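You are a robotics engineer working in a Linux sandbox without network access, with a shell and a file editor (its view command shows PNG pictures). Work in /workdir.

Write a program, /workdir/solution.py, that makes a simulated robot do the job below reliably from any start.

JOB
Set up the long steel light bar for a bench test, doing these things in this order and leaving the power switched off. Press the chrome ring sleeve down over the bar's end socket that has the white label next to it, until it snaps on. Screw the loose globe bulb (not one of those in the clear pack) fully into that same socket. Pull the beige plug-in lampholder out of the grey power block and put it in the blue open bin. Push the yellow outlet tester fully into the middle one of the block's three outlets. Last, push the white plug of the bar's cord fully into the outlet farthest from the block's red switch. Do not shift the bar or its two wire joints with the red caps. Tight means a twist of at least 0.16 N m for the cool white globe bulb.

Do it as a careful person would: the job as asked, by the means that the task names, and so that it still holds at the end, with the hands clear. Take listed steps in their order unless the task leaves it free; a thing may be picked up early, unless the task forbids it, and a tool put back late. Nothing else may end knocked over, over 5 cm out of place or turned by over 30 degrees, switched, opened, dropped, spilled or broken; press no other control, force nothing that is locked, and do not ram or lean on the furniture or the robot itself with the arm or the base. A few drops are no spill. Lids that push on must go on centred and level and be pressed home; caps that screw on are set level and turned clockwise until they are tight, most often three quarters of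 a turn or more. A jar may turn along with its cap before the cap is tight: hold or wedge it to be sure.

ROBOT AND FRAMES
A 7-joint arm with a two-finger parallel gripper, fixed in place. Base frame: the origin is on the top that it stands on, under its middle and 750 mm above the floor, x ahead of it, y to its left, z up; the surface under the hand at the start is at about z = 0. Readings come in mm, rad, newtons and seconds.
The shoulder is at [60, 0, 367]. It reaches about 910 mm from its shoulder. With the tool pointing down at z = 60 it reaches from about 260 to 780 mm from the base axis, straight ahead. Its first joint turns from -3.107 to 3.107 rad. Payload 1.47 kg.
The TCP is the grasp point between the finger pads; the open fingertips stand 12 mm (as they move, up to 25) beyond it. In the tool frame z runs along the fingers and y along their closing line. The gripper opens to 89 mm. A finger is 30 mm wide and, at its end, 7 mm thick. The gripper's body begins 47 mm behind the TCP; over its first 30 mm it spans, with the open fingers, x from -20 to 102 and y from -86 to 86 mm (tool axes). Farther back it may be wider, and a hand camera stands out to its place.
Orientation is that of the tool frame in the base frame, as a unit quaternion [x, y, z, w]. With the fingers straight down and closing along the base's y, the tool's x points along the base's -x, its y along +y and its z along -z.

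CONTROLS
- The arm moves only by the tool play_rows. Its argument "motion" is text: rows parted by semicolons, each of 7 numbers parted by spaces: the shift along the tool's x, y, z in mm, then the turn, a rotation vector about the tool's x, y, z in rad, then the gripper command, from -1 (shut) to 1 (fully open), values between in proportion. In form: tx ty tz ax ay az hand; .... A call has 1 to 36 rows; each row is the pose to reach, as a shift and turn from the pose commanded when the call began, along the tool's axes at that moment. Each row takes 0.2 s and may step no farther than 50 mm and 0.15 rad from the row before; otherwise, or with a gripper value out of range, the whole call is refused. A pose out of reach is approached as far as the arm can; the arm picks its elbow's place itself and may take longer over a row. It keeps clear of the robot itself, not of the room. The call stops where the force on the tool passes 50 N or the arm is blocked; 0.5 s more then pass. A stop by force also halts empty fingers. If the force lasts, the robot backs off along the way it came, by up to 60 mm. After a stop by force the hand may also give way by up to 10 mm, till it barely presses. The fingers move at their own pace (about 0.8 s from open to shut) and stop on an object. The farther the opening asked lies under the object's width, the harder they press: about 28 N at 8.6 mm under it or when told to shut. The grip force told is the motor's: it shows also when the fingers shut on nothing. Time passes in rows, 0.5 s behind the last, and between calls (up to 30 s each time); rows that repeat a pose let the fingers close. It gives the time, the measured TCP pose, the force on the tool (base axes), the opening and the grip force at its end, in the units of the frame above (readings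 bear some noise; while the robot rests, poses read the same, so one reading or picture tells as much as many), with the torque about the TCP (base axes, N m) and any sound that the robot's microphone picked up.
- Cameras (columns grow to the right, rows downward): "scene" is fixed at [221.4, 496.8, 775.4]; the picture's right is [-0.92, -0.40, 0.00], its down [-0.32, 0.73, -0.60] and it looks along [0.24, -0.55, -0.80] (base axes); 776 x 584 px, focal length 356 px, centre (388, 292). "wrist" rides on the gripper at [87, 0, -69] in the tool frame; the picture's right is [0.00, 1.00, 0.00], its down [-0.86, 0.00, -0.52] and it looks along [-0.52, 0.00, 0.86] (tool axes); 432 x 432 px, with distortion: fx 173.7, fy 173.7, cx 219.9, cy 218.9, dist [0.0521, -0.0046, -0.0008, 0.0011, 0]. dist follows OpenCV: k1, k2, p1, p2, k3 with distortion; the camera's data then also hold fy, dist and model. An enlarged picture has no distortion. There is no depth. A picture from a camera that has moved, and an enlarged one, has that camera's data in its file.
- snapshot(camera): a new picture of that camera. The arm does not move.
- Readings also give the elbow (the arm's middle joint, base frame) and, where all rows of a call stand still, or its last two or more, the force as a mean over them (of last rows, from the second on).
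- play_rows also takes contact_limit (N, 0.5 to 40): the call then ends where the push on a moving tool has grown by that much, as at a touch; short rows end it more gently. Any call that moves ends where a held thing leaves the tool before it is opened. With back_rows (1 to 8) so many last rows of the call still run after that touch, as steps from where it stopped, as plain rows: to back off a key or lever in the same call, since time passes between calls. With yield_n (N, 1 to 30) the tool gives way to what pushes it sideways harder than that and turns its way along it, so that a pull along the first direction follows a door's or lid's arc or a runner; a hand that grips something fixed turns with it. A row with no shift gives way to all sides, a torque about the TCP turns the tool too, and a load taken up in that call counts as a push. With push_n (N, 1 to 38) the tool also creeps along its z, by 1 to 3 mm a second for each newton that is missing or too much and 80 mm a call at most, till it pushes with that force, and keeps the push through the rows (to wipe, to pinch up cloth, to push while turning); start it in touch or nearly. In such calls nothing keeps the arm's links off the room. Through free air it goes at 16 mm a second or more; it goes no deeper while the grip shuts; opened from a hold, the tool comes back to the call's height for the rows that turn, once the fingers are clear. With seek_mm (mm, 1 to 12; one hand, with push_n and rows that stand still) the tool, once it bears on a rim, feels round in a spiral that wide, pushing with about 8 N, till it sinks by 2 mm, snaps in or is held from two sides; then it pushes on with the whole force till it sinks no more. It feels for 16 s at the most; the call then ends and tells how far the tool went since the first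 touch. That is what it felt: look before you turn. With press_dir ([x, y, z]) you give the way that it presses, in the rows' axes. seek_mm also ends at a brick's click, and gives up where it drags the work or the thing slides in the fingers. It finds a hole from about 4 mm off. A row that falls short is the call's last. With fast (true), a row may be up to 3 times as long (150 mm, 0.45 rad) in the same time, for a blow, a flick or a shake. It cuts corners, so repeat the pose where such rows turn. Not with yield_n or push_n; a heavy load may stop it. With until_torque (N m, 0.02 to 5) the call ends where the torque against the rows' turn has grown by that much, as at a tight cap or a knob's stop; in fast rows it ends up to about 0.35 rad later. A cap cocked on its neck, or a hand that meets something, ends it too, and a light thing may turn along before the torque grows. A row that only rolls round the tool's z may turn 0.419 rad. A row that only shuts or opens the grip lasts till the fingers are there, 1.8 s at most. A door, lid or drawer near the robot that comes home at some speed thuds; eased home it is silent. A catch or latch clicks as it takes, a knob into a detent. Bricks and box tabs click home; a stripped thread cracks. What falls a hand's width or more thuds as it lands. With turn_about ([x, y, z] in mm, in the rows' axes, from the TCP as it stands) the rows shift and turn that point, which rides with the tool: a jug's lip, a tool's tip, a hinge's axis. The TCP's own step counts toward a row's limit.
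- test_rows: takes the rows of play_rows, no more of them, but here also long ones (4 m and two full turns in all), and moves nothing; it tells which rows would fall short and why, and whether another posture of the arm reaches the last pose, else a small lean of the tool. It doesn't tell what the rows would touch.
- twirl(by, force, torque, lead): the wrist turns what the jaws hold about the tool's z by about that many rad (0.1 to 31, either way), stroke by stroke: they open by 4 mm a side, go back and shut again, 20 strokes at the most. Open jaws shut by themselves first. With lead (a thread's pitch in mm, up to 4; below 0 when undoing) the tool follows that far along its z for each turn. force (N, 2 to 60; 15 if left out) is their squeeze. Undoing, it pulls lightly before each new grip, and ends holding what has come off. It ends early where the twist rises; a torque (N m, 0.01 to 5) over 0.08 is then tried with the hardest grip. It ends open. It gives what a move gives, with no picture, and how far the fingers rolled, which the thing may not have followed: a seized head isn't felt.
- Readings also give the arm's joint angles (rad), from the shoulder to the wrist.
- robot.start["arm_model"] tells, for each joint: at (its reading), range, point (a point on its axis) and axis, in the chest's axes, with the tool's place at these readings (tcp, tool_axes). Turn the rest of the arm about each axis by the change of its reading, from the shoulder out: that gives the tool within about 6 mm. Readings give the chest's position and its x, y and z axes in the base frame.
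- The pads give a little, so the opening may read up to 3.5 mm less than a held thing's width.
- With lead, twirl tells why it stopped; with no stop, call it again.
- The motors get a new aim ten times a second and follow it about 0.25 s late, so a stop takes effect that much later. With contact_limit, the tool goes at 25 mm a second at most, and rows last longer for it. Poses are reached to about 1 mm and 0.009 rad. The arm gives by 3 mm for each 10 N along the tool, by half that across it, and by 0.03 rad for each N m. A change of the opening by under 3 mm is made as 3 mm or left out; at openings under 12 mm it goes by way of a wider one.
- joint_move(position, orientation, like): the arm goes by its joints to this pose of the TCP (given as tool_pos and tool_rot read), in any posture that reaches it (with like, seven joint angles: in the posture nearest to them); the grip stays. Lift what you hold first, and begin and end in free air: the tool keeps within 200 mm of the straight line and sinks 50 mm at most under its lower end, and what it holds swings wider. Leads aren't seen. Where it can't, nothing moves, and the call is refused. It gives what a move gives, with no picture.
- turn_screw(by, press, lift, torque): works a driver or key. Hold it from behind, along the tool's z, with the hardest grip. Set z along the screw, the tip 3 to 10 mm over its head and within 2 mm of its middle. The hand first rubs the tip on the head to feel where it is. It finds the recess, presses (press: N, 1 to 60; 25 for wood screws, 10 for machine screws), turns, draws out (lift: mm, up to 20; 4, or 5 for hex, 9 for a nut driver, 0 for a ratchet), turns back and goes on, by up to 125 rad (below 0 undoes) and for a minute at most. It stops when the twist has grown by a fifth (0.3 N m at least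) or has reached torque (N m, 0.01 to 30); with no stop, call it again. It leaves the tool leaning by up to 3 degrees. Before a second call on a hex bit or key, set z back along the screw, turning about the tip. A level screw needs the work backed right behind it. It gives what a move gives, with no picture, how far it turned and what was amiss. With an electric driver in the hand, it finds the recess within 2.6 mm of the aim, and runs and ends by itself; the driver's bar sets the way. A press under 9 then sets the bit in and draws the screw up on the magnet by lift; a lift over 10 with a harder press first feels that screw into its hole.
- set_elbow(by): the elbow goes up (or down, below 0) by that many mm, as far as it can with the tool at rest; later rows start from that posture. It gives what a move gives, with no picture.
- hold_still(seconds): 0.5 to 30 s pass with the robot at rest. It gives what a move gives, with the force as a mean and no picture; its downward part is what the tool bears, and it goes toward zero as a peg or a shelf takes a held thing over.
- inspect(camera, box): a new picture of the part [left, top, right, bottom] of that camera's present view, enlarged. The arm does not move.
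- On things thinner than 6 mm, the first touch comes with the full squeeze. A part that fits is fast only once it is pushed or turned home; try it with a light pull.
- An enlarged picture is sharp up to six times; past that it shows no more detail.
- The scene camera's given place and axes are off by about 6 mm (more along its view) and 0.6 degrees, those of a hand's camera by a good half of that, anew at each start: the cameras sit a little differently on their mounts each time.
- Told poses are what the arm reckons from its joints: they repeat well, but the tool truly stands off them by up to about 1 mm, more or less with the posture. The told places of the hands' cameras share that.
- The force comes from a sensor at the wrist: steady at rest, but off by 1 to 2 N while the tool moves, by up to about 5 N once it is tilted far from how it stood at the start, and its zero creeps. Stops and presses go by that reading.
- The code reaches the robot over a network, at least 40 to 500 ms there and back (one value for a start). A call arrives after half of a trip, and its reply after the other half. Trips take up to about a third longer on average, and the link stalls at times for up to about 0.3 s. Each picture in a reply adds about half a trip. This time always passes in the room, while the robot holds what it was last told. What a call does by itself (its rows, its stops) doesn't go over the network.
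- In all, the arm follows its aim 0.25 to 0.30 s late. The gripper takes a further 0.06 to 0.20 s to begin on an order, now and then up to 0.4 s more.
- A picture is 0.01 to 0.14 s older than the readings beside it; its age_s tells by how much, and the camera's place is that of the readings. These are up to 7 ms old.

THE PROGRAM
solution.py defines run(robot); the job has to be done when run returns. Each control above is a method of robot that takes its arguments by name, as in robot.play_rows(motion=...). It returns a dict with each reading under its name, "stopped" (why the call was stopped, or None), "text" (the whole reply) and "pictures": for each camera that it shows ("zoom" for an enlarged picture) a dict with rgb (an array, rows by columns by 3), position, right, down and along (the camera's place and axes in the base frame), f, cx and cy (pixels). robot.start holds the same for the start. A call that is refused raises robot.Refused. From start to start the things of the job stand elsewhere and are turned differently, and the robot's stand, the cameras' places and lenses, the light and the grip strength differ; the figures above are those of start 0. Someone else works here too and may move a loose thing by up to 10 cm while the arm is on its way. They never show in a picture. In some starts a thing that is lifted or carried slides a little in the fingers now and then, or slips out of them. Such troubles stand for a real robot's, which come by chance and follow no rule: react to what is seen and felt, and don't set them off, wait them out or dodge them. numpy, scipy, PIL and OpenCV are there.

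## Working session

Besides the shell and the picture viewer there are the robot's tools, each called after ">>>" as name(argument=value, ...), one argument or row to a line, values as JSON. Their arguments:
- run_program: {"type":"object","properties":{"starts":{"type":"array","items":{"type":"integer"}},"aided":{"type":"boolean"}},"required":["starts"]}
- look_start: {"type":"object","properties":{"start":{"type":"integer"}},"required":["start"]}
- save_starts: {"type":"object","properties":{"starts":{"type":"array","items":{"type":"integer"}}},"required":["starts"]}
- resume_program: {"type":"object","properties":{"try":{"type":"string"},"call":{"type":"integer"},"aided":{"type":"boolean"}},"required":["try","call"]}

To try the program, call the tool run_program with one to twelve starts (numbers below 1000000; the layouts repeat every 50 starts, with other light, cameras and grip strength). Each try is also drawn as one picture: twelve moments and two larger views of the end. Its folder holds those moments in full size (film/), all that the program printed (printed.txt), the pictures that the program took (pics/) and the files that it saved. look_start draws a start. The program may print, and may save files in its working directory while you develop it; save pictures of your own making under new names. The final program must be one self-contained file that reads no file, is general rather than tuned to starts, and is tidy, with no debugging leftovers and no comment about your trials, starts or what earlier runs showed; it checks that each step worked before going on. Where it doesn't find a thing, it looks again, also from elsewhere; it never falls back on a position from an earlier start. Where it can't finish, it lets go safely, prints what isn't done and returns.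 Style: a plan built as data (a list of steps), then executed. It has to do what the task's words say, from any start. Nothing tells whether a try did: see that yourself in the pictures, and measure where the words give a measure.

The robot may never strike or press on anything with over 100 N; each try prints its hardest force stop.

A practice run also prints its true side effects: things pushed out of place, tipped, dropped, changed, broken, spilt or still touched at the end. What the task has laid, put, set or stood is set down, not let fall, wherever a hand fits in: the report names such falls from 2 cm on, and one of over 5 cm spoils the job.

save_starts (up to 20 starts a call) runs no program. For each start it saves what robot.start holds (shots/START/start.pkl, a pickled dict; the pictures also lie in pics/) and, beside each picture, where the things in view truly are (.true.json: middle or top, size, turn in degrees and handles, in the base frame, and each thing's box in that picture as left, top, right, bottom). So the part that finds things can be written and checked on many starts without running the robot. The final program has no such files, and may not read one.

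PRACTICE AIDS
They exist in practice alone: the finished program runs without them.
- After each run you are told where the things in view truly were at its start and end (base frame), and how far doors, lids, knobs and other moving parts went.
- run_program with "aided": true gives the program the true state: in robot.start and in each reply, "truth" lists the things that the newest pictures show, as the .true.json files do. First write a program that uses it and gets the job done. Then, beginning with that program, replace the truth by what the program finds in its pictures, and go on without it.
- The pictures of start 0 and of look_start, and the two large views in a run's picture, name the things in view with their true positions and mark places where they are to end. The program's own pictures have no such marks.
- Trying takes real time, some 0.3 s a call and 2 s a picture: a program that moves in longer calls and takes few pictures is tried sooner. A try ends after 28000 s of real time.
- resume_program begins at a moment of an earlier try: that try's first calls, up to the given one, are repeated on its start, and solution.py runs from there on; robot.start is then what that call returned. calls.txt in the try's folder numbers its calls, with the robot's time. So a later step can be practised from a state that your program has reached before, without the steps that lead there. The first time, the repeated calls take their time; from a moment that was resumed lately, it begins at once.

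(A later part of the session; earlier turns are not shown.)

View /workdir/v/s.png

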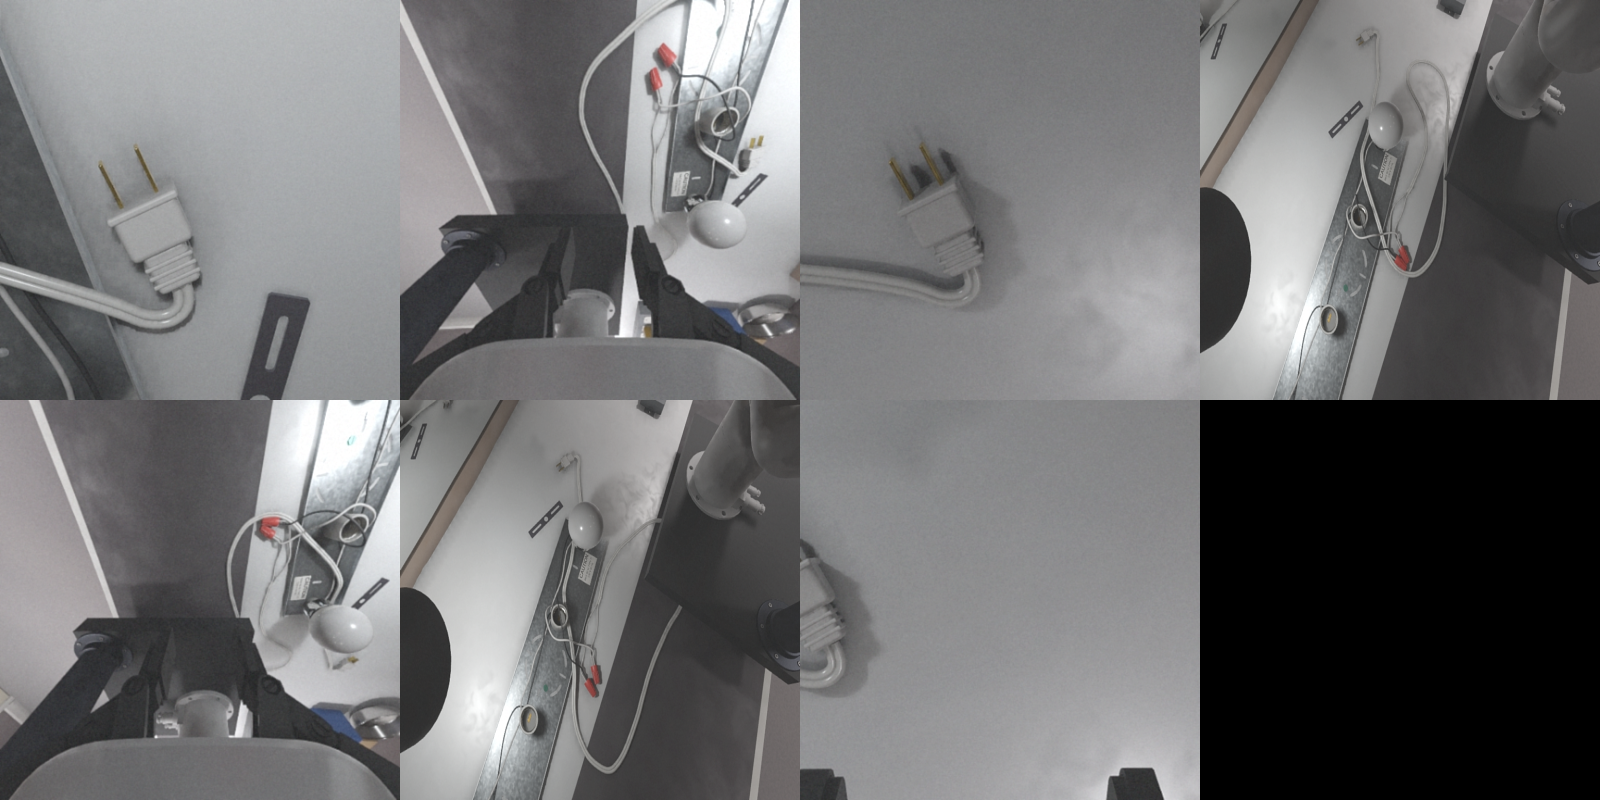

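```bash
cd /workdir && for r in 016_start50 017_start50 018_start50 019_start50 020_start50 021_start50; do echo "=== $r"; awk '/^def run\(robot\)/,0' runs/$r/solution.py | cut -c1-240; done; grep -h -E "snap|steps" runs/016_*/printed.txt runs/016_*/log.txt 2>/dev/null | cut -c1-220 | head -20
```

```text
=== 016_start50
def run(robot):
    a=Arm(robot)
    o=np.array(a.truth('middle bench outlet')['centre'])-[240,-245,31]
    S=np.array([279,203,0.])+o; 
    R=T(0,70); N='chrome socket sleeve'; P=o+[447.5,277,0]
    a.goto([330,60,250],R)
    for name,up,over,step in (('slow',3,12,1),('50',6,14,10),('100',6,14,20),('180',16,20,36)):
        a.goto(P+[0,0,130],R); a.grip(66); a.move(P+[0,0,33]); a.grip(0); a.move(P+[0,0,110])
        a.goto(S+[0,0,110],R); a.move(S+[0,0,80]); a.move(S+[0,0,64],step=5)
        a.move(S+[0,0,45],step=1,contact_limit=1.5); z0=a.p[2]
        a.move(S+[0,0,z0+up],step=5)
        r=a.move(S+[0,0,z0-over],step=step+.5,tag='PUSH '+name)
        tr(a,N); tr(a,'fourth lampholder')
        if 'snap' in r['text']: a.grip(60); print('RESULT',name); return
        a.move(S+[0,0,70],step=5); a.move(S+[0,0,110])
        a.goto(P+[0,0,110],R); a.move(P+[0,0,42]); a.move(P+[0,0,15],step=2,contact_limit=3); a.grip(66); a.move(P+[0,0,110])
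    print('RESULT none')
=== 017_start50
def run(robot):
    a=Arm(robot); a.hand=-1
    o=np.zeros(3)
    S=np.array([279,203,0.])+o; 
    R=T(0,70); N='chrome socket sleeve'; P=o+[447.5,277,0]
    for k,(name,up,over) in enumerate((('370',50,24),('370',50,24),('620',100,24),('620',100,24))):
        if k:
            a.goto(P+[0,0,130],R); a.grip(66); a.move(P+[0,0,33]); a.grip(0); a.move(P+[0,0,110])
            a.goto(S+[0,0,110],R); a.move(S+[0,0,80]); a.move(S+[0,0,64],step=5)
        a.move(S+[0,0,45],step=1,contact_limit=1.5); z0=a.p[2]
        a.move(S+[0,0,z0+up],step=10)
        r=a.move(S+[0,0,z0-over],step=149,tag='PUSH '+name,fast=True)
        tr(a,N); tr(a,'fourth lampholder')
        if 'snap' in r['text']: a.grip(60); print('RESULT',name); return
        a.move(S+[0,0,70],step=5); a.move(S+[0,0,110])
        a.goto(P+[0,0,110],R); a.move(P+[0,0,42]); a.move(P+[0,0,8],step=2,contact_limit=3); a.grip(66); a.move(P+[0,0,110])
    print('RESULT none')
=== 018_start50
def run(robot):
    a=Arm(robot); a.hand=60/44.45-1
    S=np.array([279.5,203,0.]); B=np.array([440,50,0.]); N='cool white globe bulb'
    R=T(0,70)
    a.move(S+[0,0,200]); a.grip(89)
    a.goto(B+[0,0,200],R); a.move(B+[0,0,66.5]); a.grip(70); a.move(B+[0,0,180])
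    a.goto(S+[0,0,180],R); a.move(S+[0,0,125]); tr(a,N); a.move(S+[0,0,80],step=2,contact_limit=3); tr(a,N)
    for k in range(4):
        r=a.take(robot.twirl(by=6.3,force=10,lead=3.6,torque=.05),'twirl'); tr(a,N); tr(a,'vanity light bar')
        if abs(r.get('fingers rolled',6))<6: break
    print([k for k in r])
    a.grip(70)
    for k in range(25):
        r=a.take(robot.play_rows(motion=';'.join(['0 0 0 0 0 0.03 %f'%a.hand]*3)),'turn')
        if abs(r['moment'][2])>.4: break
        if k%4==3: tr(a,N)
    tr(a,N); tr(a,'vanity light bar'); a.grip(89); tr(a,N)
=== 019_start50
def run(robot):
    a=Arm(robot); N='cool white globe bulb'
    a.move(a.p,a.R@rotm([0,0,-1.2]))
    a.grip(70); s=''
    for k in range(60):
        r=a.take(robot.play_rows(motion=';'.join(['0 0 0.03 0 0 0.05 %f'%a.hand]*4)))
        s+='%.2f:%.2f '%(a.q[6],r['moment'][2])
        if abs(r['moment'][2])>.5: break
    print('turn',s); print('turn',r['text'])
    a.take(robot.hold_still(seconds=3),'turn still')
    tr(a,N); tr(a,'vanity light bar',cam='scene',half=200); a.grip(89); tr(a,N)
=== 020_start50
def run(robot):
    a=Arm(robot); N='plug-in lampholder'; out=[]
    a.move(a.p+[0,0,130])
    L=np.array([240,-295,0.])
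    a.goto([330,-100,260],T(0,-90))
    a.goto(L+[10,0,130],T(-20,0)); out.append(a.zoom(L+[0,20,50],70)['pictures']['zoom'])
    a.goto(L+[0,0,160],T(0,-90)); a.grip(50); a.move(L+[0,0,74]); a.grip(0)
    steps(a,-1,14,30)
    a.move(L+[0,0,200]); out.append(a.zoom(a.p+[0,0,-20],60)['pictures']['zoom'])
    B=np.array([442,-271,0.]); R=T(0,-96)
    a.goto(B+[0,0,200],R); out.append(robot.snapshot(camera='wrist')['pictures']['wrist'])
    a.move(B+[0,0,75]); a.move(B+[0,0,30],step=3,contact_limit=3); tr(a,N); a.grip(50); tr(a,N); a.move(B+[0,0,200]); out.append(a.zoom(B,70)['pictures']['zoom']); tr(a,N,B)
    pickle.dump(out,open('out.pkl','wb'))
=== 021_start50
def run(robot):
    a=Arm(robot); N='outlet tester'; out=[]; Y=np.array([0,1.,0]); X=np.array([1.,0,0]); S=np.array([420,60,0.])
    def snap(P,h=60):
        r=a.zoom(P,h); out.append(r['pictures']['zoom']); t=a.truth(N,r); print('TRUTH',t and {k:v for k,v in t.items() if k not in('size','box')}); pickle.dump(out,open('out.pkl','wb'))
    o=pose([328,-91,13.5],hdir(np.radians(163)),UP)
    pick(a,*hold(o,-90,-1,(-12,-9),31),31); snap(a.p+a.R[:,2]*15)
    o=pose(S+[0,0,13.5],Y,UP)
    place(a,*hold(o,-90,-1,(-12,-9),31),31); snap(S)
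    pick(a,*hold(o,-147,-1,(-16,1.5),31),31); snap(a.p+a.R[:,2]*15)
    o=pose(S+[0,0,36],UP,Y)
    place(a,*hold(o,-147,-1,(-16,1.5),31),31); snap(S+[0,0,30])
    a.move(a.p+[0,0,100])
    o=pose(S+[0,0,36],UP,Y)
    pick(a,*hold(o,147,1,(-16,-1.5),31),31); snap(a.p+a.R[:,2]*15)
    o=pose(S+[0,0,13.5],-Y,-UP)
    place(a,*hold(o,147,1,(-16,-1.5),31),31); snap(S)
PUSH 50 t 49.5 [279.5 204.   48.2] F [-2.5, -0.9, 16.5] M [-0.16, 0.07, -0.01] w 48.8 27.0 q [ 0.74  0.28  0.    2.82  0.    0.04 -0.47] ['heard: snap']
PUSH slow t 23.6 [279.2 253.5  52.7] F [-4.4, -2.3, 15.8] M [-0.02, 0.08, 0.02] w 49.9 27.5 q [ 0.83  0.31  0.02  2.7  -0.04  0.13 -0.33] ['heard: snap']
PUSH 180 t 103.3 [279.  254.   48.8] F [-3.6, -2.3, 15.8] M [-0.07, 0.13, 0.18] w 49.1 27.4 q [ 0.83  0.33  0.02  2.7  -0.06  0.11 -0.33] ['heard: snap']
PUSH 50 t 48.6 [279.2 204.1  47.9] F [-1.2, -0.9, 16.7] M [-0.02, 0.09, 0.21] w 49.5 27.9 q [ 0.74  0.28  0.    2.82 -0.02  0.03 -0.47] ['heard: snap']
PUSH 180 t 92.6 [280.3 254.1  43.1] F [-1.4, -2.7, 19.1] M [-0.2, 0.07, 0.23] w 49.6 28.2 q [ 0.85  0.35  0.    2.69 -0.01  0.09 -0.36] ['heard: snap']
PUSH 180 t 97.3 [279.9 153.8  48.2] F [-3.8, -1.4, 20.9] M [-0.04, 0.15, 0.02] w 48.7 27.7 q [ 0.58  0.24  0.01  2.92 -0.08 -0.02 -0.56] ['heard: snap']
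PUSH 100 t 68.6 [279.5 253.   49.9] F [-1.5, -4.5, 11.4] M [0.03, 0.0, 0.02] w 48.6 27.7 q [ 0.85  0.32  0.01  2.71 -0.01  0.11 -0.36] ['heard: snap']
```

```bash
cd /workdir && cat runs/017_start50/{printed,log}.txt 2>/dev/null | grep -E "PUSH|TRUTH|RESULT|force stop" | cut -c1-250 | head; grep -h -E "turn|steps" runs/019_start50/{printed,log}.txt runs/020_start50/{printed,log}.txt 2>/dev/null| cut -c1-600 | head -5; for r in 022_start50 023_start50 024_start50 025_start50 026_start50; do echo "=== $r"; awk '/^def run\(robot\)/,0' runs/$r/solution.py | tail -n +3 | grep -v -E "def snap|r=a.zoom" | cut -c1-240; grep -h -E "^steps|^push" runs/$r/{printed,log}.txt 2>/dev/null | cut -c1-400; done
```

```text
PUSH 370 t 22.5 [280.  203.2  47.3] F [-2.1, -1.7, 6.0] M [-0.02, -0.06, -0.01] w 50.0 27.3 q [ 0.73  0.29  0.01  2.81 -0.03  0.06 -0.46] ['heard: snap', 'stops so far: 1, the hardest at 50 N', 'stopped in row 1: the force on the tool passed its limi
TRUTH {'name': 'chrome socket sleeve', 'centre': [280.0, 203.0, 33.0], 'yaw': -91.0, 'tilt': 0, 'foot_top_z': [22.0, 44.0]}
TRUTH {'name': 'fourth lampholder', 'centre': [280.0, 203.0, 17.0], 'moves': 'turns', 'axis': [0.0, 0.0, 1.0], 'pivot': [280.0, 203.0, 0.0], 'now': -0.0, 'shut_open': [-2.0, 2.0]}
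RESULT 370
turn -0.90:0.02 -0.85:0.01 -0.80:0.00 -0.76:0.04 -0.71:0.01 -0.66:-0.02 -0.62:0.03 -0.57:0.02 -0.52:0.02 -0.47:0.01 -0.43:0.04 -0.37:0.03 -0.32:0.01 -0.28:0.02 -0.23:0.03 -0.18:0.00 -0.13:0.03 -0.09:0.03 -0.04:0.03 0.01:0.02 0.05:0.10 0.10:0.09 0.14:0.16 0.19:0.18 0.23:0.19 0.28:0.24 0.33:0.27 0.38:0.25 0.43:0.31 0.46:0.56 
turn time: 223.1
joints allow a turn about the tool's z of: [2.618, -4.363]
turn still t 226.8 [278.7 202.4  87.5] F [-1.2, -0.3, 0.1] M [0.04, -0.02, 0.44] w 76.7 17.3 q [ 0.45  0.09  0.27  2.85 -0.08  0.21  0.47] ['mean force: [-1.34, -0.24, 0.01]', 'stops so far: 1, the hardest at 50 N']
steps 73.6/-3 73.6/-6 73.7/-10 73.7/-12 73.7/-15 73.7/-18 73.7/-21 74.9/-20 77.0/-19 77.0/-20 82.3/-7 86.1/-0heard: pop 86.7/-0 87.6/-0 
=== 022_start50
    o=pose(S+[0,0,36],UP,-Y)
    place(a,*hold(o,-147,-1,(-16,1.5),31),31); snap(S+[0,0,30])
    a.move(a.p+[0,0,100])
    pick(a,*hold(o,123,-1,(-16,-1.5),31),31); snap(a.p+a.R[:,2]*15)
=== 023_start50
    o=pose(S+[0,0,13.5],-Y,-UP)
    place(a,*hold(o,123,-1,(-16,-1.5),31),31); snap(S)
    a.move(a.p+[0,0,100])
    G=(33,-1,(-4,-1.5),31)
    pick(a,*hold(o,*G),31); snap(a.p+a.R[:,2]*15)
    a.move(a.p+[0,0,120])
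    O=np.array([240,-245,40.])
    p,R=hold(pose(O+[0,0,36],-UP,-X),*G)
    a.goto(p+[0,0,100],R)
    a.move(p+[0,0,10],R); snap(O,50)
    a.move(p+[0,0,3],R); snap(O,50)
    steps(a,1,32,35); snap(O,50)
steps 102.1/0 101.2/0 100.2/-0 99.0/0 99.2/-0 98.1/0 97.2/0 96.0/0 94.9/0 93.9/0 93.0/0 92.1/0 90.9/0 90.0/0 89.0/0 88.0/0 88.1/0 87.0/0 85.8/0 84.4/0 83.8/0 82.5/0 81.6/-0 80.5/0 79.7/0 78.5/0 78.6/0 77.7/0 76.6/-0 75.5/0 74.5/0 73.3/0 
=== 024_start50
    o=pose(S+[0,0,13.5],hdir(np.radians(-89)),-UP)
    G=(33,-1,(-4,-1.5),31)
    pick(a,*hold(o,*G),31); snap(a.p+a.R[:,2]*15)
    a.move(a.p+[0,0,120])
    O=np.array([240,-245,40.])
    p,R=hold(pose(O+[0,0,36],-UP,-X),*G)
    a.goto(p+[0,0,100],R)
    a.move(p+[0,0,10],R); snap(O,50)
    a.move(p+[0,0,3],R); snap(O,50)
    steps(a,1,32,35); snap(O,50)
steps 102.5/-0 101.5/-0 100.5/-0 100.0/2 100.0/3 100.0/6 99.9/10 99.9/12 99.8/15 99.8/15 99.3/20 99.3/20 99.3/23 99.2/26 99.1/30 99.1/33 98.8/35 
=== 025_start50
    O=np.array([240,-245,40.])
    a.move(a.p-[0,0,8],step=1,contact_limit=2)
    a.push(10,rows=3,seek_mm=5,press_dir=-UP); snap(O,50)
    steps(a,1,24,35); snap(O,50)
push10 t 307.1 [ 251.6 -244.1   94.3] F [-0.3, 0.0, 1.2] M [0.03, -0.03, -0.04] w 32.1 27.8 q [-0.69  0.33  0.01  2.43 -0.48  0.91 -0.29] ['mean force: [-0.64, 0.15, 6.94]', 'the tool went since the first touch: [-3.6, 0.8, -5.5]', 'stops so far: 1, the hardest at 50 N', 'stopped in row 3: it sank and bears again, or is held from two sides; the commanded pose is now the measured one']
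steps 94.2/3 94.2/7 94.1/10 91.9/6 90.7/6 90.4/6 89.7/9 89.4/12 89.4/12 89.0/15 88.7/18 88.7/19 88.2/21 87.9/24 87.4/27 87.3/29 87.0/31 83.3/23heard: snap 83.2/26 83.2/29 83.2/33 83.1/36 
=== 026_start50
    def scene():
        r=robot.inspect(camera='scene',box=[330,230,640,560]); out.append(r['pictures']['zoom']); pickle.dump(out,open('out.pkl','wb'))
        print('TRUTH',[(t['name'],t['centre']) for t in r['truth'] if any(k in t['name'] for k in('nut','splice','plug','light bar')) and 'lamph' not in t['name']])
    a.move(a.p+[0,0,2]); a.grip(50); a.move(a.p-60*a.R[:,2]); a.move(a.p+[0,0,120])
    a.goto([350,0,300],T(0,30)); a.goto([200,300,300],T(0,60)); scene()
    o=pose([71,320,7.5],hdir(np.radians(-1)),UP)
    G=(-90,1,(0,-5),23)
    p,R=hold(o,*G)
    a.goto(p+[0,0,80],R); a.grip(36); snap([71,320,8],45)
    a.move(p,step=10,contact_limit=8); a.grip(0); a.move(p+[0,0,100],step=20); snap(a.p+a.R[:,2]*15,45); scene()
    a.move(p+[60,0,280],step=20); scene()
    a.move([250,200,330],step=25); scene()
    S=np.array([400,40,0.])
    p,R=hold(pose(S+[0,0,7.5],-Y,UP),*G)
    a.move(p+[0,0,200],R,step=25); scene()
    place(a,p,R,23); snap(S,50); scene()
```

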